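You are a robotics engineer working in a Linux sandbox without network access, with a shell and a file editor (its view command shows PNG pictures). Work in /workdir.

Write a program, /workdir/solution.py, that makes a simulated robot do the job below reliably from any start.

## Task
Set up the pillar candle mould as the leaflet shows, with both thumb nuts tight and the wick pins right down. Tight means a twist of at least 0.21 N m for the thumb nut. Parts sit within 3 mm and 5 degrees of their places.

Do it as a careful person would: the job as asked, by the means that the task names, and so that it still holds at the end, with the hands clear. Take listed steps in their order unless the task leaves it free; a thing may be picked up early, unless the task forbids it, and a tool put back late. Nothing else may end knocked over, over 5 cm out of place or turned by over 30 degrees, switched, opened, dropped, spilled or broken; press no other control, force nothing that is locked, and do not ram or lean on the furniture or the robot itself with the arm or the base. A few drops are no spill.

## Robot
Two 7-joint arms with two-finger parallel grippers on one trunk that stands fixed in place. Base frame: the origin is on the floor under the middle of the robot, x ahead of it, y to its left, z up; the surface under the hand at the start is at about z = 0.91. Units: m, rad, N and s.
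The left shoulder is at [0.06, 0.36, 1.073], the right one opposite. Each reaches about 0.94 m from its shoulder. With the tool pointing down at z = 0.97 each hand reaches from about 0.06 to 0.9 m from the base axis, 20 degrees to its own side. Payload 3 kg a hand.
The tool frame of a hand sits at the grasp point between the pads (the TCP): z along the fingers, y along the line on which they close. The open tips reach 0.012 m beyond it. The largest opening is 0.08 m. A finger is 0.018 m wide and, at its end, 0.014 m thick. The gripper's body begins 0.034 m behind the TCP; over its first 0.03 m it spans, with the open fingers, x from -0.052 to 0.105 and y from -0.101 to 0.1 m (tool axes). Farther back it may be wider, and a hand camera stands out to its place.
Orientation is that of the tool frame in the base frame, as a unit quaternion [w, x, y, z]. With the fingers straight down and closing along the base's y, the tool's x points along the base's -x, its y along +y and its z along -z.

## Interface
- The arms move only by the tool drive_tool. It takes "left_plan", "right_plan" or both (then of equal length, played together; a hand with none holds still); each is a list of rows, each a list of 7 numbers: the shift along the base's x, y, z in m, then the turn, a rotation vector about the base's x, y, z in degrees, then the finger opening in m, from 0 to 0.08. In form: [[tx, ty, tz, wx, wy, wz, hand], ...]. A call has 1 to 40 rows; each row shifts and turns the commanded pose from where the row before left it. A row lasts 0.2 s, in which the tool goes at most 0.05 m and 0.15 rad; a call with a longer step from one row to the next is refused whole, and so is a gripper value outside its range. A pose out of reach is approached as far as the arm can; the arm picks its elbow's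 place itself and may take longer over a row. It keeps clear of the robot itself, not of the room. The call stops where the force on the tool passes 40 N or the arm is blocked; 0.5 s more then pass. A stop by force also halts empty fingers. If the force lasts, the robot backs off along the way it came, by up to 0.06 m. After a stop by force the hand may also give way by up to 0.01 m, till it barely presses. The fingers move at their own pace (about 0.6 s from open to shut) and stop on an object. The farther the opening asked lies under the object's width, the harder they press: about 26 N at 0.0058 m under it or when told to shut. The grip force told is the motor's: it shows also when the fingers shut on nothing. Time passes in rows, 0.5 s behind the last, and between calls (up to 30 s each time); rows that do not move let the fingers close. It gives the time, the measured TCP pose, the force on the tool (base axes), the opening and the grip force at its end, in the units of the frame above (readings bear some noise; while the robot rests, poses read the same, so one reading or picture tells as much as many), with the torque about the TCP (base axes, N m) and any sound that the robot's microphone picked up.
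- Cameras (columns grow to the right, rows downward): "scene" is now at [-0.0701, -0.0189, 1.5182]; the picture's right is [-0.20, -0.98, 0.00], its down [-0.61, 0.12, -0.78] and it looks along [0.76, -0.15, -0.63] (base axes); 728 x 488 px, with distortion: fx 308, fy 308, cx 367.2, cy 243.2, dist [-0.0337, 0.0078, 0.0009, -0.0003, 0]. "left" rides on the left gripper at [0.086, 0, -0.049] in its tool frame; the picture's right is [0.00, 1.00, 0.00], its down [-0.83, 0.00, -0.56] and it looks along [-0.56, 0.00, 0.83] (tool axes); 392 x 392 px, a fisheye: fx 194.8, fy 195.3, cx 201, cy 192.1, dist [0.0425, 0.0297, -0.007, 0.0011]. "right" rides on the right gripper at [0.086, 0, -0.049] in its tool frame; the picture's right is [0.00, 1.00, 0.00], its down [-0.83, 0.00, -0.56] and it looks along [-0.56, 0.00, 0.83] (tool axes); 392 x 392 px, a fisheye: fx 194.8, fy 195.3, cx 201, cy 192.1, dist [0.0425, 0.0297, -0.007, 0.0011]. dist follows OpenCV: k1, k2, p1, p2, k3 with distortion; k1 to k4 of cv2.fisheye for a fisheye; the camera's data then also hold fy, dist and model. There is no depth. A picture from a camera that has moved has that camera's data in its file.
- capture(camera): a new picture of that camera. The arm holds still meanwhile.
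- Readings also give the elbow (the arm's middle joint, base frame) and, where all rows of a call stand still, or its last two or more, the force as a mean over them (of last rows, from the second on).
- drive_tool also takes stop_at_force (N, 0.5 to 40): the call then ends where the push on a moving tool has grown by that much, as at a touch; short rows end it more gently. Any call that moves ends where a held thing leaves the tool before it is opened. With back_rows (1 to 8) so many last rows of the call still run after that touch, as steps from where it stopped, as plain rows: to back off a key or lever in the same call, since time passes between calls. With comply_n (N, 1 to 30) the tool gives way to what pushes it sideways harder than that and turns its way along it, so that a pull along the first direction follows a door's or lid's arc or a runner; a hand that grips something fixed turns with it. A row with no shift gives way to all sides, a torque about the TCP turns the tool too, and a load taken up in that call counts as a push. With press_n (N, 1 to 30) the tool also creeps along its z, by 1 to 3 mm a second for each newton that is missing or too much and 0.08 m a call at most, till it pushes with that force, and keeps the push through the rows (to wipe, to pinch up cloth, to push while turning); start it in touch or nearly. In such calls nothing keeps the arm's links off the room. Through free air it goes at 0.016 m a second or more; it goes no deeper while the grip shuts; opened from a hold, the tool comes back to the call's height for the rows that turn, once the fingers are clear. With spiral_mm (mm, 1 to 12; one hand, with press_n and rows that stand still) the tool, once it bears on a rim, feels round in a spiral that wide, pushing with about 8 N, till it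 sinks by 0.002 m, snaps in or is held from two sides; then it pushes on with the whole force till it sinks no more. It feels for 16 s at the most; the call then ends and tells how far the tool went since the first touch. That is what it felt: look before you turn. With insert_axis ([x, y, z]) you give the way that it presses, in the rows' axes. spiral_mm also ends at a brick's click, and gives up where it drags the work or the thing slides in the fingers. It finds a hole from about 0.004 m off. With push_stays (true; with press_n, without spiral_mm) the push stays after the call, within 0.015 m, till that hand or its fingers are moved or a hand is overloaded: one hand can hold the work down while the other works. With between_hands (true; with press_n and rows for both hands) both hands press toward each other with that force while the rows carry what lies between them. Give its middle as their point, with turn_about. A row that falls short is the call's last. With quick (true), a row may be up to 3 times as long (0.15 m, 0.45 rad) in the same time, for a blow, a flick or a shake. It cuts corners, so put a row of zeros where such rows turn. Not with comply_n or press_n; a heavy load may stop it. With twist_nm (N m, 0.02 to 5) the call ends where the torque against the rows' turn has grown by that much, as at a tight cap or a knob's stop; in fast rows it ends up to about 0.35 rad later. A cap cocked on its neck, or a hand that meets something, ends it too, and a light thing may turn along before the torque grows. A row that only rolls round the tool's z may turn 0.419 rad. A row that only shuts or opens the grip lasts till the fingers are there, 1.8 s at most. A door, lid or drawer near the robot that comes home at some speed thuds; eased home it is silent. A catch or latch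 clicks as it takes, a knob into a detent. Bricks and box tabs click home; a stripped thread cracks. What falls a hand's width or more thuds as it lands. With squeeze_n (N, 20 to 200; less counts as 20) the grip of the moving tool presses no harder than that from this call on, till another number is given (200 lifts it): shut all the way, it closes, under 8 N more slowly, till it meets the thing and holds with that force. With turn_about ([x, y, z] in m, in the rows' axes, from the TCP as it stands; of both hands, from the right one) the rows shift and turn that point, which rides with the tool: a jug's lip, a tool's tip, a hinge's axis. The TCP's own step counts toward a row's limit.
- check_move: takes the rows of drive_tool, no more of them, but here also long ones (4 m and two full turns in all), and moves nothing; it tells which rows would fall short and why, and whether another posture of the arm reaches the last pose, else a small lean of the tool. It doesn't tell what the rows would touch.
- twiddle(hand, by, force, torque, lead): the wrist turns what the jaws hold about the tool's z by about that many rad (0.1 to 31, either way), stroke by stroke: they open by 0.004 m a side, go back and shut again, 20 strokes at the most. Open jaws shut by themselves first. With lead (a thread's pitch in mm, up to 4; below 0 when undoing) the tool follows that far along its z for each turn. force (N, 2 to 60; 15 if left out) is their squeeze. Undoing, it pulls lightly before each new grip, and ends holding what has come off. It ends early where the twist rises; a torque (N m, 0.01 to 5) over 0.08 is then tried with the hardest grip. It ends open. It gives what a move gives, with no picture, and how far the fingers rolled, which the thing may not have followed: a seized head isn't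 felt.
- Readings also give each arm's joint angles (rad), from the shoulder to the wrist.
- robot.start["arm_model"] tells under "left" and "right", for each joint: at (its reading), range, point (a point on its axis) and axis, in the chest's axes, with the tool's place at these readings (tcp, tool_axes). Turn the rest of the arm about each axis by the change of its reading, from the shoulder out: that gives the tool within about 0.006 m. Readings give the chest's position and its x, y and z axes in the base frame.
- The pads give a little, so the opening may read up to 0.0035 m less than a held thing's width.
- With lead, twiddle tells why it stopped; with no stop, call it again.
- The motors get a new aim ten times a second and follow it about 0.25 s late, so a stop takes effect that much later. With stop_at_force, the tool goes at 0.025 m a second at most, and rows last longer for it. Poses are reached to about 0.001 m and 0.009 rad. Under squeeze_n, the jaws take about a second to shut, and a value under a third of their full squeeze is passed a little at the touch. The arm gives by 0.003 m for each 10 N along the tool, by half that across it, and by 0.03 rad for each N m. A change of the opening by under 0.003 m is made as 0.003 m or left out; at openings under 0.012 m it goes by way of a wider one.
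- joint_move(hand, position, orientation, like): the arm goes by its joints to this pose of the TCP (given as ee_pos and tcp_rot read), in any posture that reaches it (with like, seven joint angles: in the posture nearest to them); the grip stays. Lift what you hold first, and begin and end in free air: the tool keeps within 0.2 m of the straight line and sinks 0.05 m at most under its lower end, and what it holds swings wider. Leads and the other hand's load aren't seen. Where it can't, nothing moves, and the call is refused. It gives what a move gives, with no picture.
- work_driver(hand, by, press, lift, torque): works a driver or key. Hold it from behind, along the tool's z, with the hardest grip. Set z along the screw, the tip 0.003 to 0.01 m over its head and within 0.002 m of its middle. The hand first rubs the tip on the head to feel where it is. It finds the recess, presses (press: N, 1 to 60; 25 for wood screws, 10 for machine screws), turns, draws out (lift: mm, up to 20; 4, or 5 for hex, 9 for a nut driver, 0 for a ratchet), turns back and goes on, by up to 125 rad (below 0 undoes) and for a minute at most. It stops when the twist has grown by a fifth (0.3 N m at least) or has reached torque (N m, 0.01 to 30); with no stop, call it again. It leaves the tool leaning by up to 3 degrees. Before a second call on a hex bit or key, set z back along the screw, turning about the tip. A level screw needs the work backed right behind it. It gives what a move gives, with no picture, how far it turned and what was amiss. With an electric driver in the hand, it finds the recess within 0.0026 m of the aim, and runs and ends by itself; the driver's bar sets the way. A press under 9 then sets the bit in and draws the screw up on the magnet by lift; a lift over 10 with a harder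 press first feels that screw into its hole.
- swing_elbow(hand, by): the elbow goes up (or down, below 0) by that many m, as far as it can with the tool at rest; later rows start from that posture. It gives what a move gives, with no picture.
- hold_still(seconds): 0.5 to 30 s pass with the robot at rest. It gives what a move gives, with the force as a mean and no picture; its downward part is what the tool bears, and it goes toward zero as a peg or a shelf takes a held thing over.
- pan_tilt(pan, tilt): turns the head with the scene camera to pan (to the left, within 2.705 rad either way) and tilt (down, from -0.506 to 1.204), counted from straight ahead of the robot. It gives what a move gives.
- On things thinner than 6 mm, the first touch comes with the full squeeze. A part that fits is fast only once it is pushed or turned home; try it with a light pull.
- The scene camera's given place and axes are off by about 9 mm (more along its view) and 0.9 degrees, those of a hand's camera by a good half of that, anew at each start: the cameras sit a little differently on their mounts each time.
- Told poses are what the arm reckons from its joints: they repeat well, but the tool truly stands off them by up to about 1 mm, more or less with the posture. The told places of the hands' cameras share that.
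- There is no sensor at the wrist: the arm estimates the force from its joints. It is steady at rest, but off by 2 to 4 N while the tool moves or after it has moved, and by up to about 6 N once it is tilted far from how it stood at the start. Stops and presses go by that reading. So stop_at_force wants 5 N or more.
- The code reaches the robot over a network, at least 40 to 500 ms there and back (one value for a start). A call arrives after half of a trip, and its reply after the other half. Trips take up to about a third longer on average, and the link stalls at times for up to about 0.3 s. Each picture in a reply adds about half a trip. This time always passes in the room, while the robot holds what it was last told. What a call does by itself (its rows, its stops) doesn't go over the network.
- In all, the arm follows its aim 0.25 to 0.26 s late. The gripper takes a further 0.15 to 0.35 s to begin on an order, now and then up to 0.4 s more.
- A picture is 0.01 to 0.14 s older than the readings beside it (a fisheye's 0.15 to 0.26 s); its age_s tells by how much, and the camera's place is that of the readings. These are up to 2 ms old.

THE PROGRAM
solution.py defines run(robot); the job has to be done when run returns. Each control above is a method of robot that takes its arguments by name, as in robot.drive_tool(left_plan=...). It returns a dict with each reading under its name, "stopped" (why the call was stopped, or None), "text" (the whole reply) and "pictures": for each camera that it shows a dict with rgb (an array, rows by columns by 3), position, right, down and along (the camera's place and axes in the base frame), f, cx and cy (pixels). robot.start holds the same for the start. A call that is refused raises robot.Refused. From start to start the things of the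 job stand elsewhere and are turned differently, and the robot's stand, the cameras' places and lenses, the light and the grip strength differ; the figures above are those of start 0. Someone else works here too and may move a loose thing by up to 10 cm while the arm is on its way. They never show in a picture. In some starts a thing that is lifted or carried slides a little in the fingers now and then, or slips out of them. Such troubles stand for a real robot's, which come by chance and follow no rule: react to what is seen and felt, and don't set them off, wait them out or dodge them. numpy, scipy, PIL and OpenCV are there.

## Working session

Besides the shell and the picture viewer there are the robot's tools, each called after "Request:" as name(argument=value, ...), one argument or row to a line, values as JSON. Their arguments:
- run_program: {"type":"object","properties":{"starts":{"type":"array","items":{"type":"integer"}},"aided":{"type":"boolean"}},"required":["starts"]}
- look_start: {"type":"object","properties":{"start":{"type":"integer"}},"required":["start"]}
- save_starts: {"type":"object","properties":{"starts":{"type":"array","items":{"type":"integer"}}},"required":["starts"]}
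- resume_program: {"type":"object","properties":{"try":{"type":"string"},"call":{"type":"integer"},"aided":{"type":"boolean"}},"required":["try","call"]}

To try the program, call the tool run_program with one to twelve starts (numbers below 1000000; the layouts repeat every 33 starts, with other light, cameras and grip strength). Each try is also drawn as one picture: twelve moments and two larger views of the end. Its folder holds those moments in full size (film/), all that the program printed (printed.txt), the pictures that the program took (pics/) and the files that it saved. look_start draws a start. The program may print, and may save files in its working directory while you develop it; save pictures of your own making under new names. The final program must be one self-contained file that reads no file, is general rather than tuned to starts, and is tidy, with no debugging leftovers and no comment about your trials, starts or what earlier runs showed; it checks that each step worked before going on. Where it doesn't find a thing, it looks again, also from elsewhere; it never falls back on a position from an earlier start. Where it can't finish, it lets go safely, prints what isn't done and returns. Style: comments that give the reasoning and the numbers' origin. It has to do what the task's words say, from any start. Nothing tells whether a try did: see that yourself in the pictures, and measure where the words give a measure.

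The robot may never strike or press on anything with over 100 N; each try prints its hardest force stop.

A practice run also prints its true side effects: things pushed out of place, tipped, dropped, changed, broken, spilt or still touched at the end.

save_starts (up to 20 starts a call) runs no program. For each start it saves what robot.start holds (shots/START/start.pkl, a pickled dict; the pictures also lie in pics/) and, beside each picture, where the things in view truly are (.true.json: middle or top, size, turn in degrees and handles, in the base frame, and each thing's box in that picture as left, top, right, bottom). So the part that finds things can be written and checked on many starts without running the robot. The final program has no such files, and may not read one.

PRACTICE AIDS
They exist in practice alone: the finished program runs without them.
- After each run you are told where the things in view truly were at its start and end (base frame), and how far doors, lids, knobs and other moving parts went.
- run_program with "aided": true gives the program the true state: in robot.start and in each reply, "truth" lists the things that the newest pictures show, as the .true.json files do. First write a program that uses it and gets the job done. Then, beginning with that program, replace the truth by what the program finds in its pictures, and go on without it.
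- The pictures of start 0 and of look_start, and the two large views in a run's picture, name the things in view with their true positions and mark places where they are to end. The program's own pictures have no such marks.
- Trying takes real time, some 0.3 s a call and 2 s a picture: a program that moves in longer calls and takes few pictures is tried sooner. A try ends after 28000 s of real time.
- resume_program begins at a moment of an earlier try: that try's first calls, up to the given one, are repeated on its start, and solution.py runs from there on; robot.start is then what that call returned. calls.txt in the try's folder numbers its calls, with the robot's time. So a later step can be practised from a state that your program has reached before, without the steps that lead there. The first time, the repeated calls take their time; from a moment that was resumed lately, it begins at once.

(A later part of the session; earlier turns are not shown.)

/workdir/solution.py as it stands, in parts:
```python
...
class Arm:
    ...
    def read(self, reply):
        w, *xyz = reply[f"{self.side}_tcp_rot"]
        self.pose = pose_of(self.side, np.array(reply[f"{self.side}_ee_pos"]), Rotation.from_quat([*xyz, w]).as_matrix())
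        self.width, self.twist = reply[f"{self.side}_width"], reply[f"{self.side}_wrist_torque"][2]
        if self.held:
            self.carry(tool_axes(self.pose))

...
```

```bash
cd /workdir && cat src/60_job.py
```

```text
# ---------------------------------------------------------------------------------------------
# The job
# ---------------------------------------------------------------------------------------------
TIGHT_TWIST = 0.33                 # N m: the 0.21 asked for, and three times the scatter of a mean of readings
# Where to try next, along the hand's x and y, if a part meets the rim.  The camera looks along x,
# so it is least sure that way; the chamfers catch from 1.5 mm off.
NUDGES = 0.002 * np.array([(0, 0), (0, 0), (1, 0), (-1, 0), (0, 1), (0, -1), (2, 0), (-2, 0)])


class Job(Bench):
    def __init__(self, robot):
        super().__init__(robot)
        self.hand = self.arms["right"]
        self.order = self.cones + self.tubes + [self.bar] + self.nuts + self.pins      # the leaflet's
        for parts, height in ((self.cones, CONE_SEAT), (self.tubes, TUBE_SEAT), (self.pins, PIN_SEAT)):
            for part, size in zip(parts, SIZES):
                part.seat = np.array([POCKET_AT[size], 0, height])
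        self.bar.seat = np.array([0, 0, BAR_SEAT])
        for nut, x in zip(self.nuts, STUD_AT):
            nut.seat = np.array([x, 0, NUT_SEAT + THREAD])
        self.tight = False

    def seated(self, part):
        return part.moved(self.plate.world(part.seat), self.plate.R)

    def work(self):
        self.survey()
        for cone in self.cones:
            self.install(cone)
        self.persist(self.free_the_bar)
        for part in self.tubes + [self.bar]:
            self.install(part)
        self.clamp()
        for pin in self.pins:
            self.install(pin)

    def persist(self, step, *arguments):
        """Do a step; after a mishap, free the hand, look what has become of things and begin it anew."""
        for _ in range(7):
            try:
                for arm in self.arms.values():
                    if arm.held:
                        self.set_down(arm)
                return step(*arguments)
            except Mishap as mishap:
                print(f"Trying again: {mishap}.")
                note('MISHAP', mishap)
                arm = min(self.arms.values(), key=lambda arm: -np.linalg.norm((arm.aim - PARK[arm.side])[:3]))
                if not arm.held:
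                    self.find_again(arm, arm.pose[:3])
        raise GiveUp("the same step keeps going wrong")

    # ---- moving parts about on the worktop

    def take(self, part, grasp):
        """Pick a part up, looking at it from just above and again from between the open fingers."""
        arm, grip = self.arms[grasp.side], GRIPS[part.kind]
        for other in self.arms.values():
            if other is not arm:
                self.park(other)
        turned = grasp.pose[3] - heading(part.R[:, 0])
        above = (part.middle[2] + part.solids[0].half[2] - part.p[2] - grip.tips + 0.02) * UP
        arm.travel(grasp.pose + above, self.balls(), opening_for(part, True))
        self.sight(arm, part, (12, 7, 4, 2))
        pose = grasp_pose(part, grasp.pose[3] + wrap(heading(part.R[:, 0]) + turned - grasp.pose[3]), grasp.pose[4], grasp.along)
        arm.go(pose + above)
        arm.go(pose, stride=0.005, rest=2, stop_at_force=8)
        if arm.pose[2] > pose[2] + 0.003:
            raise Mishap(f"the fingers met something beside the {part.name}")
        self.sight(arm, part, (8, 5, 3, 2))
        arm.settle(grasp_pose(part, grasp.pose[3] + wrap(heading(part.R[:, 0]) + turned - grasp.pose[3]), grasp.pose[4], grasp.along))
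        arm.fingers(0.0, squeeze_n=grip.squeeze)
        note('grip', part.name, arm.side, grasp.room, pose[3:], arm.width)
        if not self.grips(arm, part):
            arm.fingers(opening_for(part, True))
            raise Mishap(f"the fingers did not close on the {part.name}")
        view = self.sight(arm, part, (6, 4, 2.5, 2), strict=False)
        arm.note_hold(part, view)
        note('hold', arm.hold[0] * 1000, part.support, part.sighted)
        arm.go(arm.aim + (0.055 if part.kind == "pin" else 0.02) * UP, stride=0.015)      # straight out of its place

    def sight(self, arm, part, reaches, strict=True):
        view, before = arm.look(), part.moved(part.p)
        fit([view], [([part], motions_of(part))], self.scene, reaches)
        note('sight', part.name, (part.p - before.p)[:2] * 1000, part.support, part.sighted)
        if part.support < SEEN or np.linalg.norm(part.p - before.p) > 0.012:
            part.p, part.R = before.p, before.R
            if strict:
                raise Mishap(f"the {part.name} is not where it was")
        return view

    @staticmethod
    def grips(arm, part):
        return -0.0045 < arm.width - width_of(part) < 0.002      # the pads give by up to 3.5 mm

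    def check_hold(self, arm):
        """Look at the part in the fingers; a Mishap if it is gone or has slid."""
        part = arm.held
        if arm.width < width_of(part) - 0.008:
            arm.held = None
            self.scene.remove(part)
            raise Mishap(f"the {part.name} slipped out of the fingers")
        view = arm.look()
        copy = part.moved(part.p)
        motions = [[*view.tool[:, 0], 0, 0, 0], [*view.tool[:, 1], 0, 0, 0]] + [[0, 0, 0, *view.tool[:, 2]]] * (part.kind == "bar")
        fit([view], [([copy], np.array(motions))], [thing for thing in self.scene if thing is not part] + [copy], (6, 4, 2.5, 2))
        note('held', part.name, (copy.p - part.p) @ view.tool * 1000, copy.support, copy.sighted, arm.width)
        if part.kind != "pin" and (copy.support < 0.35 or np.linalg.norm(copy.p - part.p) > 0.002):
            raise Mishap(f"the {part.name} has slid in the fingers")
        return view

    @staticmethod
    def pose_to_put(arm, place, yaw):
        """The pose at about this yaw in which the held part stands just like place."""
        axes = place.R @ arm.hold[1].T
        off = yaw - heading((axes @ DOWN)[:, 0])
        axes = turn(Z, off if place.solids[0].round else 180 * round(off / 180)) @ axes
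        pose = pose_of(arm.side, place.p - axes @ arm.hold[0], axes)
        pose[3] = yaw + wrap(pose[3] - yaw)
        return pose

    def let_go(self, arm, rise):
        part, arm.held = arm.held, None
        arm.fingers(opening_for(part, False))
        arm.go(arm.aim + rise * UP, stride=0.012, rest=2)

    def find_place(self, part, side, lean, along, keep_clear):
        """Where a hand can set a part down so that the right one can fit it later, off the keep_clear grasps."""
        now, later = self.balls([part]), self.balls_at_turn_of(part, leave=False)
        for place, _ in zip(self.free_places(part), range(400)):
            if all(clearance(g.side, g.pose, HAND_BODY + finger_boxes(0.08), place.cloud()) > 0.008 for g in keep_clear):
                put = best_grasp(side, place, lean, now, False, along)
                if put.room > 0.004 and best_grasp("right", place, GRIPS[part.kind].leans[0], later, True).room > 0.004:
                    return place, put.pose[3]
        raise GiveUp(f"there is no room to set the {part.name} down")

    def set_down(self, arm, place=None, yaw=None):
        """Stand the held part on the worktop, feeling for it."""
        part = arm.held
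        if place is None:
            place, yaw = self.find_place(part, arm.side, arm.aim[4], 0.0, [])
        pose = self.pose_to_put(arm, place, yaw)
        arm.travel(pose + 0.03 * UP, self.balls([part]))
        arm.go(pose + 0.008 * UP, stride=0.005, stop_at_force=7) and arm.go(pose - 0.01 * UP, stride=0.0015, stop_at_force=5)
        note('set down', part.name, place.p, (arm.pose - pose)[2])
        self.let_go(arm, 0.05)
        part.p, part.R = place.p, turn(Z, heading(part.R[:, 0]))
        self.sight(arm, part, (14, 8, 4, 2))

    def ferry(self, part, keep_clear=(), depth=0):
        """Move a part to a handier place, first moving what stands in the way of that."""
        grasp = any_grasp(part, self.balls([part]))
        if (grasp is None or grasp.room < SNUG) and depth < 2 and (ideal := any_grasp(part, self.balls(self.loose()))):
            self.make_way(part, [ideal, *keep_clear], depth + 1)
            grasp = any_grasp(part, self.balls([part]))
        if grasp is None:
            raise GiveUp(f"neither hand can get at the {part.name}")
        place, yaw = self.find_place(part, grasp.side, grasp.pose[4], grasp.along, keep_clear)
        note('FERRY', part.name, grasp.side, grasp.pose, grasp.room, 'to', place.p, yaw)
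        self.take(part, grasp)
        self.set_down(self.arms[grasp.side], place, yaw)

    def make_way(self, part, grasps, depth):
        """Move the loose parts that the first of the grasps would touch out of the way of them all."""
        for other in self.loose():
            boxes = HAND_BODY + finger_boxes(opening_for(part, True))
            if other is not part and clearance(grasps[0].side, grasps[0].pose, boxes, other.cloud()) < min(grasps[0].room, 0.003):
                self.ferry(other, grasps, depth)

    def balls_at_turn_of(self, part, leave=True):
        """The room once the parts before this one are on their seats; unless they leave, they count twice."""
        earlier = [other for other in self.order[:self.order.index(part)] if other not in self.stack]
        return np.vstack([self.balls([part] + earlier * leave)] + [self.seated(other).cloud() for other in earlier])

    def free_the_bar(self):
        """The hand spans 10 cm either side of the bar; if the tubes will stand within that, move it now."""
        plan = direct_plan(self.bar, self.seated(self.bar), self.balls_at_turn_of(self.bar))
        if plan is None or plan[0] < 2 * SNUG:
            self.ferry(self.bar)

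    # ---- fitting parts

    def install(self, part):
        self.persist(self.fit_part, part)

    def fit_part(self, part):
        for _ in range(3):
            plan = direct_plan(part, self.seated(part), self.balls([part]))
            if part.kind == "pin" or (plan and plan[0] > SNUG):
                break
            lean = GRIPS[part.kind].leans[0]
            if best_grasp("right", self.seated(part), lean, self.balls([part]), False).room < SNUG:
                self.make_way(part, [best_grasp("right", self.seated(part), lean, self.balls(self.loose()), False)], 0)
            else:
                self.ferry(part)
        if plan is None:
            raise GiveUp(f"the hand has no room to fit the {part.name}")
        self.take(part, plan[1])
        self.insert(part, plan[2][3])

    def insert(self, part, yaw):
        """Lower the held part onto its seat, stopping at a touch, and see that it stays there."""
        arm, entry = self.hand, GRIPS[part.kind].entry
        leaders = [self.bar] if part.kind == "pin" else None
        pose = self.pose_to_put(arm, self.seated(part), yaw)
        arm.travel(pose + (entry + 0.02) * UP, self.balls([part]))
        self.sight_stack(self.check_hold(arm), leaders)
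        for nudge in NUDGES:
            arm.go(self.pose_to_put(arm, self.seated(part), yaw) + (entry + 0.004) * UP, stride=0.004, rest=2, stop_at_force=8)
            self.sight_stack(self.check_hold(arm), leaders)
            pose = self.pose_to_put(arm, self.seated(part), yaw)
            pose[:2] += turn(Z, yaw)[:2, :2] @ nudge
            arm.settle(pose + (entry + 0.003) * UP)
            short = self.press_home(arm, pose, entry)
            note('insert', part.name, nudge, 'short', short * 1000, (arm.pose - pose)[:2] * 1000)
            if short < 0.0015:
                break
            arm.go(arm.aim + (entry + 0.004 - short) * UP, stride=0.008)
        else:
            raise Mishap(f"the {part.name} does not go in")
        self.let_go(arm, 0.045)
        place = self.seated(part)
        part.p, part.R = place.p, place.R
        self.stack.append(part)
        if part.kind == "cone":
            del self.plate.rims[part.seat[0]]
        if part.kind == "pin":
            self.bar.rims = {x: radius for x, radius in self.bar.rims.items() if x != part.seat[0]}
        view = arm.look()
        self.sight_stack(view, leaders)
        copy = part.moved(part.p)
        fit([view], [([copy], motions_of(copy))], [thing for thing in self.scene if thing is not part] + [copy], (6, 4, 2.5, 2))
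        note('PLACED', part.name, (copy.p - part.p)[:2] * 1000, copy.support, copy.sighted)

    @staticmethod
    def press_home(arm, pose, entry):
        """Go down to pose until something bears 6 N; give how far short of it the hand is left.

        A stop takes 0.25 s, so the rows are short where a touch is to be expected: at the entry and at the seat.
        """
        def lower(height, stride, force):
            return arm.go(arm.aim + (pose[2] + height - arm.pose[2]) * UP, stride=stride, rest=1, stop_at_force=force)

        free = lower(max(entry - 0.005, 0), 0.0015, 6)
        if free and entry > 0.02:
            free = lower(0.008, 0.004, 8)
        if free:
            lower(-0.0015, 0.0015, 6)
        if 0.0015 < arm.pose[2] - pose[2] < entry - 0.0025:      # it is in, and only rubs
            note('rubs', (arm.pose[2] - pose[2]) * 1000)
            arm.go(arm.aim + (pose[2] - 0.001 - arm.pose[2]) * UP, stride=0.002, rest=1, stop_at_force=12)
        return arm.pose[2] - pose[2]

    # ---- the thumb nuts

    def clamp(self):
        """Run both nuts down and tighten them by turns: one tightened alone levers the bar up."""
        first, second = self.nuts
        self.install(first)
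        self.persist(self.run_down, first, 0.0015)
        self.install(second)
        self.persist(self.run_down, second, 0.0015)
        self.persist(self.run_down, first, 0)
        self.persist(self.run_down, second, 0)
        for nut in (second, first, second, first):
            self.persist(self.tighten, nut)
        self.tight = True

    def go_to_nut(self, nut):
        """Bring the open fingers round a nut on its stud, wound back for a stroke; give the stroke's angle."""
        arm, opening = self.hand, opening_for(nut, False)
        yaws = middle_yaw("right", nut.p) + np.arange(YAW_RANGE - 4, -YAW_RANGE, -8.0)
        boxes, balls = HAND_BODY + finger_boxes(opening), self.balls([nut, self.bar, self.plate])
        free = "".join("+" if clearance("right", grasp_pose(nut, yaw, 0), boxes, balls) > 0.002 else " " for yaw in yaws)
        longest = max(free.split(" "), key=len)
        if len(longest) < 5:
            raise GiveUp("there is no room to turn the nut")
        yaw = yaws[free.index(longest)]
        if np.linalg.norm(arm.pose[:2] - nut.p[:2]) < 0.004 and arm.pose[2] < nut.p[2] + 0.02:
            arm.spin(yaw - arm.aim[3])
        else:
            arm.travel(grasp_pose(nut, yaw, 0) + 0.035 * UP, self.balls(), opening)
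            self.sight_stack(arm.look())
        if not arm.go(grasp_pose(nut, yaw, 0), stride=0.005, rest=2, stop_at_force=8):
            raise Mishap("the fingers met something beside the nut")
        view = arm.look()
        self.sight_stack(view)
        fit([view], [([nut], np.eye(6)[[2]])], self.scene, (8, 5, 3, 2))
        note('nut', self.nuts.index(nut), self.gap(nut) * 1000, nut.support, nut.sighted, 8.0 * (len(longest) - 1))
        if nut.support < SEEN:
            raise Mishap("the nut does not show on its stud")
        arm.go(arm.aim + np.append(nut.p[:2] - arm.pose[:2], np.zeros(4)))
        return 8.0 * (len(longest) - 1)

    def gap(self, nut):
        return nut.p[2] - self.bar.p[2] - BAR_HEIGHT

    def stroke(self, nut, degrees):
        """Turn a nut with the lightest grip, in which the pads slip at about 0.13 N m, well short of tight."""
        arm, sink = self.hand, PITCH * degrees / 360
        arm.fingers(0.0, squeeze_n=20)
        arm.go(arm.aim - sink / 2 * UP)            # a turning row may not shift: push a little first, pull a little last
        arm.spin(-degrees)
        note('stroke', degrees, arm.twist, (arm.pose - arm.aim)[3])
        arm.fingers(opening_for(nut, False))
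        nut.p = nut.p - min(sink, max(self.gap(nut), 0)) * Z

    def run_down(self, nut, gap):
        """Turn a nut down until it is within gap of the bar; with no gap, until it bears on it."""
        for _ in range(40):
            sweep = self.go_to_nut(nut)
            if gap and self.gap(nut) <= gap:
                return
            left = (self.gap(nut) + (0 if gap else 0.0005)) / PITCH * 360      # the gap is seen to about 0.5 mm
            self.stroke(nut, sweep if gap else float(np.clip(left, 60, sweep)))
            if not gap and left <= sweep:
                return
        raise GiveUp("a nut does not run down its stud")

    def tighten(self, nut):
        """Turn a nut in small steps with a firm grip until it holds the twist."""
        arm = self.hand
        for _ in range(4):
            sweep = self.go_to_nut(nut)
            arm.fingers(0.0, squeeze_n=60)
            idle, lag = arm.mean_twist(8), (arm.pose - arm.aim)[3]
            curve = []
            for _ in range(int(sweep / 4)):
                arm.go(arm.aim - 4 * YAW, rest=1)
                curve.append(f'{arm.twist - idle:.2f}/{(arm.pose - arm.aim)[3] - lag:.1f}')
                # The arm gives by 1.7 degrees per N m, which shows without noise when a twist builds up.
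                if (arm.pose - arm.aim)[3] - lag > 0.45 and (twist := arm.mean_twist(8) - idle) > TIGHT_TWIST:
                    arm.fingers(opening_for(nut, False))
                    note('TIGHT', self.nuts.index(nut), twist, 'idle', idle, arm.mean_twist(8), ' '.join(curve))
                    return
            arm.fingers(opening_for(nut, False))
            note('not tight', ' '.join(curve))
        raise GiveUp("a nut does not get tight")

    # ---- the end

    def withdraw(self):
        for arm in self.arms.values():
            if arm.held:
                self.set_down(arm)
            self.park(arm)


def run(robot):
    job = Job(robot)
    try:
        job.work()
    except (GiveUp, Mishap) as trouble:
        print(f"Stopping: {trouble}.")
        note('GIVE UP', trouble)
    job.withdraw()
    undone = [part.name for part in job.order if part not in job.stack] + ["tightening the nuts"] * (not job.tight)
    print("Not done: " + ", ".join(undone) if undone else "The mould is set up.")
```

```bash
cd /workdir && cat dev/replay.py dev/e1.py dev/mont.py; ls runs | tail -5; ls
```

```text
import sys,pickle,glob,time,numpy as np
sys.path.insert(0,'dev')
from mont import mont
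np.set_printoptions(precision=4,suppress=True,linewidth=200)
class End(BaseException): pass
class Fake:
    replay=True
    class Refused(Exception): pass
    def __init__(s,r,stop=None): s.log=pickle.load(open(r+'/log.pkl','rb')); s.start=s.log[0][2]; s.i=0; s.stop=stop
    def __getattr__(s,name):
        def call(**kw):
            s.i+=1
            if s.i>=len(s.log) or s.log[s.i][0]!=name or (s.stop and s.i>s.stop): raise End(f'diverged/ended at {s.i} {name}')
            return s.log[s.i][2]
        return call
def truths(log):
    T={}
    for _,_,o in log:
        for t in o.get('truth',[]): T[(t['name'],tuple(t['centre']))]=t
    return list(T.values())
exec(open('dev/replay.py').read())
src=''.join(open(f).read() for f in sorted(glob.glob('src/[1-4]*.py')))
exec(src)
NOTES=[]
def note(*a): NOTES.append(' '.join(np.array2string(x,precision=4,separator=',').replace(' ','') if isinstance(x,np.ndarray) else f'{x:.2f}' if isinstance(x,float) else str(x) for x in a))
def err(th,T):
    key={'cone':th.colour,'tube':str(th.size),'pin':'wick'}.get(th.kind,th.kind)
    c=[t for t in T if key in t['name']]
    if not c: return None,np.zeros(2),0
    t=min(c,key=lambda t:np.linalg.norm(t['centre'][:2]-th.p[:2]))
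    p=th.p if th.kind!='leaflet' else th.p+0.097*turn(Z,heading(th.R[:,0]))@X
    e=(p[:2]-t['centre'][:2])*1000
    return t,e,(wrap(heading(th.R[:,0])-t['yaw']) if th.kind=='plate' else wrap(2*(heading(th.R[:,0])-t['yaw']+90*(th.kind=='leaflet')))/2 if not th.solids[0].round else 0)
def draw(v,raw,things,scene,reach=2,S=3):
    im=cv2.resize((raw*(0.6+0.4*v.clear[...,None])).astype(np.uint8),None,fx=S,fy=S,interpolation=cv2.INTER_CUBIC)
    m=match_edges(v,things,scene,reach)
    if m:
        for q,o,f in zip(v.project(m[1]),m[3],m[4]):
            cv2.circle(im,tuple(((q+0.5)*S-0.5).round().astype(int)),1,(0,255,0) if f and abs(o)<1.2 else (255,0,255),-1)
    return im
VIEWS=[]
_vi=View.__init__
def vi(s,picture,*a,**k): _vi(s,picture,*a,**k); s.raw=picture['rgb']; VIEWS.append(s)
View.__init__=vi
if __name__=='__main__' and len(sys.argv)>1:
  for r in sys.argv[1:]:
    NOTES.clear(); VIEWS.clear(); F=Fake(r); t0=time.time(); b=Bench(F); res='ok'
    try: b.survey()
    except (GiveUp,End) as e: res=str(e)
    T=truths(F.log); E={}
    for t in b.scene: E.setdefault(t.kind,[]).append(err(t,T)[1:])
    print(r[5:],res,f'{time.time()-t0:.0f}s',' '.join(f"{k}:{max(np.linalg.norm(e) for e,_ in v):.1f}"+(f"/{v[0][1]:.1f}" if v[0][1] else '') for k,v in E.items()))
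    print('      ',' | '.join(n.replace('identify ','') for n in NOTES if 'mounts' not in n and 'cone' not in n and not n.startswith('pin')),'pins',[n.split()[1] for n in NOTES if n.startswith('pin')])
    pickle.dump([(t.kind,t.size,t.p,t.R) for t in b.scene],open(f'dev/scene_{int(r.split("start")[1])%33}.pkl','wb'))
import sys,pickle,numpy as np,cv2
def mont(ims,cols=3,scale=1.0,out='view/m.png',labels=None):
    ims=[cv2.resize(np.ascontiguousarray(i),None,fx=scale,fy=scale,interpolation=cv2.INTER_CUBIC) for i in ims]
    h=max(i.shape[0] for i in ims); w=max(i.shape[1] for i in ims)
    rows=(len(ims)+cols-1)//cols
    W=np.zeros((rows*h,cols*w,3),np.uint8)
    for k,i in enumerate(ims):
        if i.ndim==2: i=np.dstack([i]*3)
        i=i.copy()
        if labels: cv2.putText(i,str(labels[k]),(4,14),cv2.FONT_HERSHEY_SIMPLEX,0.5,(255,0,255),1)
        W[(k//cols)*h:(k//cols)*h+i.shape[0],(k%cols)*w:(k%cols)*w+i.shape[1]]=i
    cv2.imwrite(out,W[...,::-1])
021_start5
021_start6
021_start7
021_start8
021_start9
dev
pics
runs
shots
solution.py
src
start0
view
```

```bash
cd /workdir && (python3 dev/p2.py $(seq 0 16) > /tmp/a.txt 2>&1 & python3 dev/p2.py $(seq 17 32) > /tmp/b.txt 2>&1; wait); cat /tmp/a.txt /tmp/b.txt; cat src/*.py dev/wrap.py > solution.py; python3 -c "import ast;ast.parse(open('solution.py').read())"
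```

```text
0  cone20:6 [medium tube l10 10 a0.0 [0.84 0.12]->[0.58 0.13]]  3s
1  cone20:10 [medium tube l10 10 a0.0 [0.81 0.12]->[0.64 0.06]] nut0:3  3s
2  [medium cone l10 10 a0.0 [0.83 0.12]->[0.56 0.1 ]]  3s
3  cone20:9 [bar r10 9 a0 [ 0.54 -0.2 ]->[ 0.51 -0.21]] [narrow tube l35 10 a0.0 [ 0.88 -0.01]->[0.62 0.08]]  3s
4  [narrow tube l20 10 a0.0 [0.85 0.1 ]->[0.62 0.03]] nut0:3  3s
5  cone-10:7 [medium cone l10 10 a0.0 [0.84 0.08]->[0.53 0.14]] cone20:10 tube20:10  3s
6  cone20:10 cone20:8 nut0:3  2s
7   GIVEUP there is no room to set the medium tube down 2s
8  [bar r10 10 a0 [ 0.53 -0.16]->[0.66 0.05]] [medium tube l45 10 a0.0 [0.95 0.12]->[ 0.56 -0.26]]  3s
9    2s
10    2s
11  [narrow tube r10 10 a0.0 [ 0.78 -0.1 ]->[ 0.53 -0.03]]  5s
12    2s
13  [medium cone l10 10 a0.0 [0.74 0.14]->[0.61 0.06]] [bar r10 10 a0 [ 0.54 -0.15]->[ 0.51 -0.13]]  4s
14  [wide tube l30 10 a0.0 [0.9 0.1]->[0.66 0.03]]  3s
15  [bar r10 10 a0 [ 0.55 -0.2 ]->[ 0.54 -0.19]] [medium tube l20 10 a0.0 [0.89 0.12]->[0.59 0.11]]  3s
16  [narrow cone l20 10 a0.0 [0.89 0.11]->[0.51 0.11]] [bar r10 10 a0 [ 0.54 -0.11]->[ 0.51 -0.11]]  3s
17  cone30:5 [bar r10 10 a0 [ 0.55 -0.14]->[ 0.51 -0.14]]  3s
18  cone-10:8 [bar r10 7 a0 [ 0.63 -0.14]->[ 0.59 -0.05]] [narrow tube l20 10 a0.0 [0.85 0.06]->[0.53 0.13]] tube20:10  4s
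19  [medium cone l10 7 a0.0 [0.79 0.05]->[0.61 0.05]] [bar r10 8 a0 [ 0.56 -0.18]->[ 0.51 -0.14]] [wide tube l10 10 a0.0 [0.82 0.15]->[0.64 0.06]]  4s
20  [medium tube l10 10 a0.0 [0.53 0.06]->[0.51 0.05]] [wide tube l10 10 a0.0 [0.67 0.05]->[0.59 0.02]] [medium cone l45 9 a0.0 [0.86 0.04]->[0.58 0.13]] cone-10:10  6s
21  cone20:8 [bar r10 10 a0 [ 0.58 -0.21]->[ 0.56 -0.21]] tube20:10 tube30:10 nut0:3  3s
22  [bar r10 10 a0 [ 0.53 -0.21]->[ 0.51 -0.21]] [narrow tube l10 10 a0.0 [0.84 0.11]->[0.64 0.05]]  3s
23  [medium tube l10 10 a0.0 [0.79 0.09]->[0.56 0.11]] [medium cone l30 10 a0.0 [0.87 0.09]->[0.53 0.02]]  4s
24  [medium tube l10 10 a0.0 [0.82 0.1 ]->[0.67 0.02]]  3s
25  cone-10:10 [medium tube l10 10 a0.0 [0.83 0.15]->[0.67 0.02]]  3s
26  cone30:7 GIVEUP neither hand can get at the narrow tube 2s
27  [bar r10 9 a0 [ 0.56 -0.2 ]->[ 0.54 -0.21]] tube30:10 tube30:10 bar10:4  2s
28  [narrow cone l10 10 a0.0 [0.84 0.16]->[0.62 0.14]] [narrow tube l20 10 a0.0 [0.86 0.08]->[0.58 0.02]] bar10:5  3s
29  tube30:10  2s
30  [bar r10 10 a0 [ 0.54 -0.2 ]->[ 0.53 -0.19]]  2s
31  [medium cone l30 10 a0.0 [0.89 0.1 ]->[0.51 0.06]]  3s
32  [medium tube l10 10 a0.0 [0.77 0.08]->[0.58 0.11]] [wide tube r10 10 a0.0 [ 0.77 -0.02]->[0.7 0. ]] [medium cone l-20 10 a0.0 [0.86 0.08]->[0.53 0.03]]  5s
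```

Request:
run_program(
  starts=[9,12,10,29],
  aided=true,
)

```text
start 9: the program ran to its end; ended at 1479 s after 1094 calls; force stops 0; side effects: none; picture: runs/022_start9/film.png
truly, at the start (base frame, m): mould plate middle [0.695, -0.197, 0.978], turned -87.0 degrees; red silicone cone middle [0.679, 0.021, 0.922], turned -116.0 degrees; narrow mould tube middle [0.503, -0.041, 0.95], turned 16.0 degrees; yellow silicone cone middle [0.779, -0.007, 0.922], turned -159.0 degrees; medium mould tube middle [0.532, 0.144, 0.95], turned -10.0 degrees; blue silicone cone middle [0.583, 0.017, 0.922], turned -162.0 degrees; wide mould tube middle [0.652, 0.17, 0.95], turned 108.0 degrees; clamp bar middle [0.537, -0.238, 0.916], turned -103.0 degrees; wick pin middle [0.767, -0.381, 0.977], turned -34.0 degrees; wick pin middle [0.739, -0.422, 0.977], turned -34.0 degrees; wick pin middle [0.716, -0.458, 0.977], turned -34.0 degrees; thumb nut middle [0.618, -0.413, 0.917], turned -159.0 degrees; thumb nut middle [0.628, -0.521, 0.917], turned 129.0 degrees; pin holder middle [0.74, -0.421, 0.932], turned -124.0 degrees
truly, at the end (base frame, m): mould plate middle [0.697, -0.198, 0.978], turned -89.0 degrees; red silicone cone middle [0.696, -0.134, 0.934], turned 111.0 degrees; narrow mould tube middle [0.696, -0.134, 0.976], turned -114.0 degrees; yellow silicone cone middle [0.698, -0.198, 0.934], turned 41.0 degrees; medium mould tube middle [0.698, -0.198, 0.976], turned -43.0 degrees; blue silicone cone middle [0.699, -0.262, 0.934], turned 178.0 degrees; wide mould tube middle [0.7, -0.262, 0.976], turned -54.0 degrees; clamp bar middle [0.698, -0.198, 1.022], turned -89.0 degrees; wick pin middle [0.7, -0.262, 0.987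], turned -118.0 degrees; wick pin middle [0.698, -0.199, 0.987], turned 59.0 degrees; wick pin middle [0.696, -0.134, 0.987], turned 65.0 degrees; thumb nut middle [0.695, -0.092, 1.035], turned -165.0 degrees; thumb nut middle [0.7, -0.304, 1.035], turned 70.0 degrees
truly, parts that move: sink unit cupboard door turns from 0 (shut) to 94 (open) degrees: 0 at the start, 0 to 0 on the way, 0 at the end
Trying again: the medium cone has slid in the fingers.
Trying again: the bar does not go in.
The mould is set up.

start 12: the program ran to its end; ended at 228 s after 136 calls; force stops 0; side effects: mould tube narrow is still touched; picture: runs/022_start12/film.png
truly, at the start (base frame, m): mould plate middle [0.749, -0.144, 0.978], turned 90.0 degrees; red silicone cone middle [0.646, -0.075, 0.922], turned 172.0 degrees; narrow mould tube middle [0.774, 0.032, 0.95], turned 76.0 degrees; yellow silicone cone middle [0.642, -0.164, 0.922], turned -48.0 degrees; medium mould tube middle [0.498, 0.027, 0.95], turned 28.0 degrees; blue silicone cone middle [0.601, 0.038, 0.922], turned -115.0 degrees; wide mould tube middle [0.669, 0.138, 0.95], turned 31.0 degrees; clamp bar middle [0.556, -0.182, 0.916], turned -86.0 degrees; wick pin middle [0.69, -0.383, 0.977], turned 20.0 degrees; wick pin middle [0.707, -0.429, 0.977], turned 20.0 degrees; wick pin middle [0.721, -0.469, 0.977], turned 20.0 degrees; thumb nut middle [0.627, -0.244, 0.917], turned -21.0 degrees; thumb nut middle [0.658, -0.54, 0.917], turned 157.0 degrees; pin holder middle [0.706, -0.428, 0.932], turned -70.0 degrees
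truly, at the end (base frame, m): mould plate middle [0.749, -0.144, 0.978], turned 90.0 degrees; red silicone cone middle [0.75, -0.208, 0.934], turned 170.0 degrees; narrow mould tube middle [0.765, 0.026, 1.092], turned 76.0 degrees; yellow silicone cone middle [0.75, -0.144, 0.934], turned -41.0 degrees; medium mould tube middle [0.498, 0.027, 0.95], turned 28.0 degrees; blue silicone cone middle [0.749, -0.079, 0.934], turned 127.0 degrees; wide mould tube middle [0.669, 0.138, 0.95], turned 31.0 degrees; clamp bar middle [0.556, -0.182, 0.916], turned -86.0 degrees; wick pin middle [0.69, -0.383, 0.977], turned 20.0 degrees; wick pin middle [0.707, -0.429, 0.977], turned 20.0 degrees; wick pin middle [0.721, -0.469, 0.977], turned 20.0 degrees; thumb nut middle [0.627, -0.244, 0.917], turned -21.0 degrees; thumb nut middle [0.658, -0.54, 0.917], turned 157.0 degrees; leaflet middle [0.975, -0.153, 1.043], turned -90.0 degrees
truly, parts that move: sink unit cupboard door turns from 0 (shut) to 94 (open) degrees: 0 at the start, 0 to 0 on the way, 0 at the end
Trying again: the hand was stopped on its way up.
Trying again: the hand was stopped on its way up.
Trying again: the hand was stopped on its way up.
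Trying again: the hand was stopped on its way up.
Trying again: the hand was stopped on its way up.
Trying again: the hand was stopped on its way up.
Trying again: the hand was stopped on its way up.
Stopping: the same step keeps going wrong.
Traceback (most recent call last):
  File "solution.py", line 1408, in run
    try: _run(_REC)
         ~~~~^^^^^^
  File "solution.py", line 1385, in run
    job.withdraw()
    ~~~~~~~~~~~~^^
  File "solution.py", line 1374, in withdraw
    self.set_down(arm)
    ~~~~~~~~~~~~~^^^^^
  File "solution.py", line 1172, in set_down
    arm.travel(pose + 0.03 * UP, self.balls([part]))
    ~~~~~~~~~~^^^^^^^^^^^^^^^^^^^^^^^^^^^^^^^^^^^^^^
  File "solution.py", line 726, in travel
    raise Mishap("the hand was stopped on its way up")
<run_path>.Mishap: the hand was stopped on its way up

start 10: the program ran to its end; ended at 314 s after 174 calls; force stops 0; side effects: mould tube medium is still touched; picture: runs/022_start10/film.png
truly, at the start (base frame, m): mould plate middle [0.678, -0.175, 0.978], turned -90.0 degrees; red silicone cone middle [0.655, 0.013, 0.922], turned -30.0 degrees; narrow mould tube middle [0.587, 0.109, 0.95], turned 39.0 degrees; yellow silicone cone middle [0.797, -0.203, 0.922], turned 62.0 degrees; medium mould tube middle [0.704, 0.148, 0.95], turned -163.0 degrees; blue silicone cone middle [0.572, 0.026, 0.922], turned 108.0 degrees; wide mould tube middle [0.749, 0.06, 0.95], turned -51.0 degrees; clamp bar middle [0.525, -0.197, 0.916], turned -81.0 degrees; wick pin middle [0.763, -0.386, 0.977], turned 11.0 degrees; wick pin middle [0.772, -0.435, 0.977], turned 11.0 degrees; wick pin middle [0.78, -0.477, 0.977], turned 11.0 degrees; thumb nut middle [0.635, -0.36, 0.917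], turned -159.0 degrees; thumb nut middle [0.563, -0.493, 0.917], turned 153.0 degrees; pin holder middle [0.772, -0.433, 0.932], turned -79.0 degrees
truly, at the end (base frame, m): mould plate middle [0.678, -0.175, 0.978], turned -90.0 degrees; red silicone cone middle [0.678, -0.111, 0.934], turned 120.0 degrees; narrow mould tube middle [0.678, -0.111, 0.976], turned -101.0 degrees; yellow silicone cone middle [0.678, -0.175, 0.934], turned -3.0 degrees; medium mould tube middle [0.694, 0.141, 1.077], turned -163.0 degrees; blue silicone cone middle [0.678, -0.239, 0.934], turned -46.0 degrees; wide mould tube middle [0.749, 0.06, 0.95], turned -51.0 degrees; clamp bar middle [0.525, -0.197, 0.916], turned -81.0 degrees; wick pin middle [0.763, -0.386, 0.977], turned 11.0 degrees; wick pin middle [0.772, -0.435, 0.977], turned 11.0 degrees; wick pin middle [0.78, -0.477, 0.977], turned 11.0 degrees; thumb nut middle [0.635, -0.36, 0.917], turned -159.0 degrees; thumb nut middle [0.563, -0.493, 0.917], turned 153.0 degrees; leaflet middle [0.963, -0.092, 1.043], turned -85.0 degrees
truly, parts that move: sink unit cupboard door turns from 0 (shut) to 94 (open) degrees: 0 at the start, 0 to 0 on the way, 0 at the end
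Trying again: the medium cone is not where it was.
Trying again: the hand was stopped on its way up.
Trying again: the hand was stopped on its way up.
Trying again: the hand was stopped on its way up.
Trying again: the hand was stopped on its way up.
Trying again: the hand was stopped on its way up.
Trying again: the hand was stopped on its way up.
Trying again: the hand was stopped on its way up.
Stopping: the same step keeps going wrong.
Traceback (most recent call last):
  File "solution.py", line 1408, in run
    try: _run(_REC)
         ~~~~^^^^^^
  File "solution.py", line 1385, in run
    job.withdraw()
    ~~~~~~~~~~~~^^
  File "solution.py", line 1374, in withdraw
    self.set_down(arm)
    ~~~~~~~~~~~~~^^^^^
  File "solution.py", line 1172, in set_down
    arm.travel(pose + 0.03 * UP, self.balls([part]))
    ~~~~~~~~~~^^^^^^^^^^^^^^^^^^^^^^^^^^^^^^^^^^^^^^
  File "solution.py", line 726, in travel
    raise Mishap("the hand was stopped on its way up")
<run_path>.Mishap: the hand was stopped on its way up

start 29: the program ran to its end; ended at 154 s after 76 calls; force stops 0; side effects: none; picture: runs/022_start29/film.png
truly, at the start (base frame, m): mould plate middle [0.666, -0.201, 0.978], turned -88.0 degrees; red silicone cone middle [0.767, -0.068, 0.922], turned -115.0 degrees; narrow mould tube middle [0.796, 0.134, 0.95], turned 33.0 degrees; yellow silicone cone middle [0.742, 0.018, 0.922], turned 14.0 degrees; medium mould tube middle [0.56, 0.123, 0.95], turned -57.0 degrees; blue silicone cone middle [0.654, -0.001, 0.922], turned -58.0 degrees; wide mould tube middle [0.651, 0.113, 0.95], turned -135.0 degrees; clamp bar middle [0.544, -0.062, 0.916], turned -70.0 degrees; wick pin middle [0.712, -0.384, 0.977], turned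 -27.0 degrees; wick pin middle [0.689, -0.428, 0.977], turned -27.0 degrees; wick pin middle [0.67, -0.466, 0.977], turned -27.0 degrees; thumb nut middle [0.52, -0.225, 0.917], turned 174.0 degrees; thumb nut middle [0.585, -0.518, 0.917], turned -13.0 degrees; pin holder middle [0.69, -0.427, 0.932], turned -117.0 degrees
truly, at the end (base frame, m): mould plate middle [0.666, -0.201, 0.978], turned -88.0 degrees; red silicone cone middle [0.664, -0.137, 0.934], turned 49.0 degrees; narrow mould tube middle [0.796, 0.134, 0.95], turned 33.0 degrees; yellow silicone cone middle [0.742, 0.018, 0.922], turned 14.0 degrees; medium mould tube middle [0.56, 0.123, 0.95], turned -57.0 degrees; blue silicone cone middle [0.654, -0.001, 0.922], turned -58.0 degrees; wide mould tube middle [0.651, 0.113, 0.95], turned -135.0 degrees; clamp bar middle [0.544, -0.062, 0.916], turned -70.0 degrees; wick pin middle [0.712, -0.384, 0.977], turned -27.0 degrees; wick pin middle [0.689, -0.428, 0.977], turned -27.0 degrees; wick pin middle [0.67, -0.466, 0.977], turned -27.0 degrees; thumb nut middle [0.52, -0.225, 0.917], turned 174.0 degrees; thumb nut middle [0.585, -0.518, 0.917], turned -13.0 degrees
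Trying again: the narrow cone slipped out of the fingers.
Stopping: I cannot find the narrow cone.
Not done: narrow cone, medium cone, wide cone, narrow tube, medium tube, wide tube, bar, nut, nut, pin, pin, pin, tightening the nuts
```

```bash
cd /workdir; cut -c1-230 runs/022_start9/notes.txt | grep -v identify | head -190
```

```text
  33.6 #19 pin 0.99 [0.0022,0.0003,0.]
  33.6 #19 pin 1 [-0.0037,0.0002,0.]
  33.6 #19 pin 1 [0.0041,0.0003,0.]
  57.3 #27 mounts [-0.0001,0.0035,0.0036,-0.0163,0.0087,0.0028] [0.0021,-0.0038,-0.0072,0.0118,0.0052,0.004]
  65.1 #30 sight narrow cone [-0.3048,0.4382] 1 83
  68.7 #33 sight narrow cone [-0.2936,0.1554] 0.9891 92
  76.6 #38 grip narrow cone right 0.01 [76.597,10.,0.] 0.0422
  76.6 #39 sight narrow cone [-0.0315,0.3696] 1 57
  76.6 #39 hold [-3.7566,0.2013,20.255] 1 57
  86.2 #44 held narrow cone [-0.0074,-0.0229,0.] 1 57 0.0422
  86.2 #44 stack [-0.0604,0.1022] -0.189 0.9184 98
  88.6 #46 held narrow cone [-0.4961,0.3122,-0.] 0.7069 58 0.0422
  88.6 #46 stack [-0.2204,-0.3583] -0.2293 0.8696 92
  97.7 #52 insert narrow cone [0.,0.] short -0.1998 [0.3101,0.4821]
 101.3 #55 stack [0.667,0.2488] 0.2733 0.8684 152
 101.3 #55 PLACED narrow cone [-0.0947,0.242] 0.8043 46
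 113.3 #59 sight medium cone [-0.5007,-0.8783] 1 86
 116.8 #62 sight medium cone [-0.2141,0.1261] 0.8132 91
 124.9 #67 grip medium cone right 0.01 [219.1565,10.,0.] 0.0491
 124.9 #68 sight medium cone [0.4052,-0.4377] 0.873 63
 124.9 #68 hold [-3.1669,0.311,20.2585] 0.873 63
 135.2 #73 held medium cone [-0.7815,-0.266,-0.] 0.8333 60 0.0491
 135.2 #73 stack [-0.4266,0.4884] -0.08578 0.8538 186
 137.6 #75 held medium cone [2.0462,-0.0267,-0.] 0.6721 61 0.0491
 137.6 #75 MISHAP the medium cone has slid in the fingers
 149.9 #80 stop stopped in row 7 (right hand): the force on the tool changed 
 149.9 #80 set down medium cone [0.544,-0.464,0.91] 1.753e-07
 153.7 #83 sight medium cone [-0.0342,-0.7197] 1 78
 159.2 #87 sight medium cone [-0.1544,0.0343] 1 86
 162.8 #90 sight medium cone [0.0306,0.2543] 1 91
 170.8 #95 grip medium cone right 0.01 [32.7907,10.,0.] 0.0491
 170.8 #96 sight medium cone [-0.3761,0.0234] 1 61
 170.8 #96 hold [-3.4364,0.2041,20.3125] 1 61
 178.4 #101 held medium cone [-0.6932,-0.1927,0.] 0.8167 60 0.0491
 178.4 #101 stack [0.0574,-0.0608] 0.121 0.8075 187
 180.8 #103 held medium cone [0.5353,-0.91,-0.] 0.7667 60 0.0491
 180.8 #103 stack [0.153,0.0319] 0.1361 0.7841 176
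 190.0 #109 stop stopped in row 3 (right hand): the force on the tool changed 
 190.0 #109 insert medium cone [0.,0.] short 0.3002 [-0.4758,0.1981]
 193.6 #112 stack [-0.5153,0.0766] -0.2299 0.8182 242
 193.6 #112 PLACED medium cone [0.0566,-0.1143] 0.82 50
 199.7 #116 sight wide cone [-0.2523,0.6499] 1 86
 203.2 #119 sight wide cone [-0.1628,0.1966] 0.978 91
 211.1 #124 grip wide cone right 0.01 [80.7793,10.,0.] 0.0572
 211.1 #125 sight wide cone [-0.2179,-0.0579] 1 62
 211.1 #125 hold [-3.4684,0.2342,20.51] 1 62
 218.7 #130 held wide cone [0.1574,0.1193,0.] 1 62 0.0572
 218.7 #130 stack [0.5636,0.009] 0.127 0.7206 68
 221.1 #132 held wide cone [-0.5963,0.0935,0.] 0.7377 61 0.0572
 221.1 #132 stack [-0.4715,0.1201] 0.01267 0.7903 62
 230.3 #138 insert wide cone [0.,0.] short 0.0001778 [-0.3664,-0.1158]
 233.9 #141 stack [-0.054,-0.0905] -0.1605 0.8108 148
 233.9 #141 PLACED wide cone [-0.4533,0.1596] 0.9038 52
 239.7 #145 sight narrow tube [0.2783,0.7575] 0.9407 118
 243.8 #148 sight narrow tube [-0.0939,0.1254] 0.875 144
 251.3 #153 grip narrow tube right 0.01 [80.7836,10.,0.] 0.0416
 251.3 #154 sight narrow tube [-0.3808,0.1708] 0.9394 99
 251.3 #154 hold [-12.5827,0.6353,69.5689] 0.9394 99
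 261.2 #159 held narrow tube [0.789,-0.0233,-0.] 0.9899 99 0.0416
 261.2 #159 stack [-0.3079,-0.4247] -0.1767 0.7156 75
 263.6 #161 held narrow tube [1.0247,0.0356,0.] 1 99 0.0416
 263.6 #161 stack [0.0602,0.0029] -0.07565 0.6465 66
 273.1 #167 insert narrow tube [0.,0.] short 0.1006 [0.1962,0.2503]
 276.6 #170 stack [0.9818,0.4422] 0.7019 0.8774 199
 276.6 #170 PLACED narrow tube [0.0187,0.0715] 1 117
 284.3 #174 sight medium tube [-0.1937,-0.1933] 0.8571 126
 288.4 #177 sight medium tube [0.0038,0.0288] 0.6458 144
 295.6 #182 grip medium tube right 0.01 [91.8513,10.,0.] 0.0477
 295.6 #183 sight medium tube [-0.1387,0.3877] 0.8 100
 295.6 #183 hold [-12.6733,0.3601,69.046] 0.8 100
 303.5 #188 held medium tube [0.5559,0.156,0.] 0.75 100 0.0477
 303.5 #188 stack [-0.0427,-0.1686] -0.5855 0.7584 178
 305.9 #190 held medium tube [0.5638,0.0917,0.] 0.77 100 0.0477
 305.9 #190 stack [-0.1374,-0.1326] 0.1256 0.736 178
 315.5 #196 insert medium tube [0.,0.] short 0.1006 [0.5546,0.3134]
 318.9 #199 stack [0.2448,-0.0304] -0.1279 0.7224 317
 318.9 #199 PLACED medium tube [0.243,-0.1695] 0.8175 126
 326.9 #203 sight wide tube [-0.6478,-1.5065] 0.8968 126
 331.1 #206 sight wide tube [0.2546,-0.0236] 0.9247 146
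 338.6 #211 grip wide tube right 0.01 [214.8311,10.,0.] 0.0552
 338.6 #212 sight wide tube [-0.0868,0.1092] 0.8738 103
 338.6 #212 hold [-12.7095,-0.0225,69.1431] 0.8738 103
 348.9 #217 held wide tube [0.7735,0.1703,0.] 0.5728 103 0.0552
 348.9 #217 stack [0.8835,0.5785] -0.1981 0.65 80
 351.3 #219 held wide tube [0.3233,0.0812,0.] 0.5865 104 0.0552
 351.3 #219 stack [-0.1017,-0.1467] -0.005774 0.7279 74
 360.9 #225 insert wide tube [0.,0.] short 0.0006011 [0.2565,-0.2779]
 364.5 #228 stack [-0.1462,0.0116] 0.2797 0.6356 225
 364.5 #228 PLACED wide tube [-0.0273,-0.6533] 0.6746 126
 370.1 #232 sight bar [-0.3111,-0.1011] 0.9817 109
 373.8 #235 sight bar [-0.1833,0.2572] 0.9123 114
 381.0 #240 grip bar right 0.01 [77.1795,10.,0.] 0.0198
 381.0 #241 sight bar [-0.2409,-0.3457] 0.883 94
 381.0 #241 hold [-2.1935,0.1763,15.2526] 0.883 94
 389.0 #246 held bar [0.0033,0.0368,-0.] 0.883 94 0.0198
 389.0 #246 stack [-0.7131,-0.5828] 0.4061 0.7572 173
 391.4 #248 held bar [0.0004,0.0167,-0.] 0.8617 94 0.0198
 391.4 #248 stack [-0.0402,0.0928] -0.02152 0.6444 180
 401.7 #254 stop stopped in row 6 (right hand): the force on the tool changed 
 401.7 #254 rubs 5.9
 403.5 #255 stop stopped in row 5 (right hand): the force on the tool changed 
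 403.5 #255 insert bar [0.,0.] short 5.6 [-0.1731,0.2321]
 406.3 #258 held bar [-0.2683,0.3395,-0.] 0.4421 95 0.0198
 406.3 #258 stack [0.0963,-0.2627] 0.007144 0.6257 187
 417.8 #265 stop stopped in row 6 (right hand): the force on the tool changed 
 417.8 #265 rubs 5.7
 419.4 #266 insert bar [0.,0.] short 5.6 [-0.1693,0.4948]
 422.5 #269 held bar [-0.5662,0.2795,0.] 0.4737 95 0.0198
 422.5 #269 stack [-0.1839,-0.097] -0.01662 0.6138 189
 431.4 #275 stop stopped in row 3 (right hand): the force on the tool changed 
 431.4 #275 rubs 20.9
 434.5 #276 insert bar [0.002,0.] short 2.2 [0.2187,-1.0054]
 437.5 #279 held bar [1.646,0.1538,-0.] 0.5895 95 0.0198
 437.5 #279 stack [0.1713,-0.0324] 0.03293 0.6335 191
 444.7 #284 stop stopped in row 4 (right hand): the force on the tool changed 
 444.7 #284 insert bar [-0.002,0.] short 30.4 [-0.3609,-0.4785]
 446.9 #287 held bar [0.025,0.023,-0.] 0.8617 94 0.0198
 446.9 #287 stack [-0.0287,0.3714] 0.01815 0.6984 189
 458.3 #294 stop stopped in row 6 (right hand): the force on the tool changed 
 458.3 #294 rubs 6.1
 460.2 #295 stop stopped in row 5 (right hand): the force on the tool changed 
 460.2 #295 insert bar [0.,0.002] short 6.1 [0.7696,0.1571]
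 463.1 #298 held bar [0.8632,-0.1504,0.] 0.5417 96 0.0198
 463.1 #298 stack [-0.088,0.1442] -0.0163 0.7097 186
 472.8 #304 stop stopped in row 6 (right hand): the force on the tool changed 
 472.8 #304 rubs 12.6
 474.4 #305 stop stopped in row 5 (right hand): the force on the tool changed 
 474.4 #305 insert bar [0.,-0.002] short 12.6 [-1.3372,0.2043]
 477.0 #308 held bar [0.0335,0.0399,0.] 0.8632 95 0.0198
 477.0 #308 stack [-0.0328,0.0784] 0.04987 0.7083 192
 484.6 #313 stop stopped in row 6 (right hand): the force on the tool changed 
 484.6 #313 insert bar [0.004,0.] short 30.4 [0.202,-0.2646]
 486.9 #316 held bar [0.169,0.0238,0.] 0.883 94 0.0198
 486.9 #316 stack [0.1271,0.0199] 0.05819 0.7287 188
 494.4 #321 stop stopped in row 6 (right hand): the force on the tool changed 
 494.4 #321 insert bar [-0.004,0.] short 30.5 [-0.6417,-0.6955]
 495.3 #322 MISHAP the bar does not go in
 504.9 #327 stop stopped in row 9 (right hand): the force on the tool changed 
 504.9 #327 set down bar [0.544,-0.208,0.91] 0.0003001
 508.5 #330 sight bar [0.729,-0.2193] 0.9833 120
 513.9 #334 sight bar [-0.0431,0.0735] 0.9836 122
 517.6 #337 sight bar [-0.1246,-0.0381] 0.8992 119
 524.8 #342 grip bar right 0.01 [90.0441,10.,0.] 0.0198
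 524.8 #343 sight bar [-0.2888,-0.2038] 0.8652 89
 524.8 #343 hold [-2.6726,0.1561,14.4563] 0.8652 89
 531.2 #348 held bar [0.0211,0.0056,-0.] 0.8427 89 0.0198
 531.2 #348 stack [0.0223,0.1766] -0.03047 0.6977 172
 533.6 #350 held bar [0.0214,0.0023,-0.] 0.8539 89 0.0198
 533.6 #350 stack [0.1765,-0.3344] 0.02951 0.6413 184
 545.0 #357 stop stopped in row 6 (right hand): the force on the tool changed 
 545.0 #357 rubs 5.2
 546.7 #358 insert bar [0.,0.] short 0.7001 [0.1214,-0.1936]
 550.8 #361 stack [0.0076,-0.1075] -0.06216 0.7174 407
 550.8 #361 PLACED bar [-0.0177,-0.2666] 0.9145 117
 556.0 #364 sight nut [0.2777,0.6328] 1 60
 559.8 #367 sight nut [1.1096,0.609] 1 70
 567.6 #372 grip nut right 0.01 [23.5349,0.,0.] 0.0297
 567.6 #373 sight nut [-0.4618,-0.3132] 1 33
 567.6 #373 hold [0.403,0.2296,13.5974] 1 33
 573.9 #377 held nut [-0.0736,0.0253,0.] 1 33 0.0297
 573.9 #377 stack [0.2859,0.5339] 0.09547 0.7769 381
 576.3 #379 held nut [-0.081,0.0628,0.] 1 33 0.0297
 576.3 #379 stack [-0.0123,-0.1303] 0.06361 0.7789 407
 585.8 #385 insert nut [0.,0.] short 0.6001 [-0.1031,0.8244]
 589.9 #388 stack [-0.5815,0.3969] -0.05512 0.7474 388
 589.9 #388 PLACED nut [0.0096,0.5023] 0.9298 57
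 595.3 #390 stack [0.3266,-1.5636] 0.05568 0.7521 359
 598.5 #392 stack [-0.1993,0.0837] 0.003492 0.6335 382
 598.5 #392 nut 0 7.801 0.7606 71 296
 605.9 #396 stroke 296 0.07 -0.02534
 612.1 #400 stack [-0.2445,0.0328] -0.006782 0.6571 382
 612.1 #400 nut 0 7.254 0.7465 71 296
 619.4 #404 stroke 296 0.23 0.001733
 625.7 #408 stack [0.1105,-0.045] -0.04417 0.651 384
 625.7 #408 nut 0 6.864 0.6849 73 296
 633.0 #412 stroke 296 0.01 -0.4927
 639.4 #416 stack [0.5811,0.8254] -0.2389 0.6693 384
 639.4 #416 nut 0 6.035 0.7808 73 296
 646.8 #420 stroke 296 -0.04 -0.1604
 653.1 #424 stack [-0.1705,-0.3815] -0.02143 0.6684 383
 653.1 #424 nut 0 4.041 0.6761 71 296
 660.5 #428 stroke 296 -0.18 -0.1923
 666.6 #432 stack [0.3742,0.5227] -0.1215 0.643 381
 666.6 #432 nut 0 2.83 0.6667 72 296
 674.0 #436 stroke 296 0.17 -0.006028
 680.3 #440 stack [-0.0718,-0.3994] -0.09046 0.6614 378
 680.3 #440 nut 0 1.562 0.7887 71 296
 687.7 #444 stroke 296 0.02 -0.1889
 693.8 #448 stack [0.2635,-0.138] 0.1581 0.6693 381
 693.8 #448 nut 0 0.4977 0.7808 73 296
```

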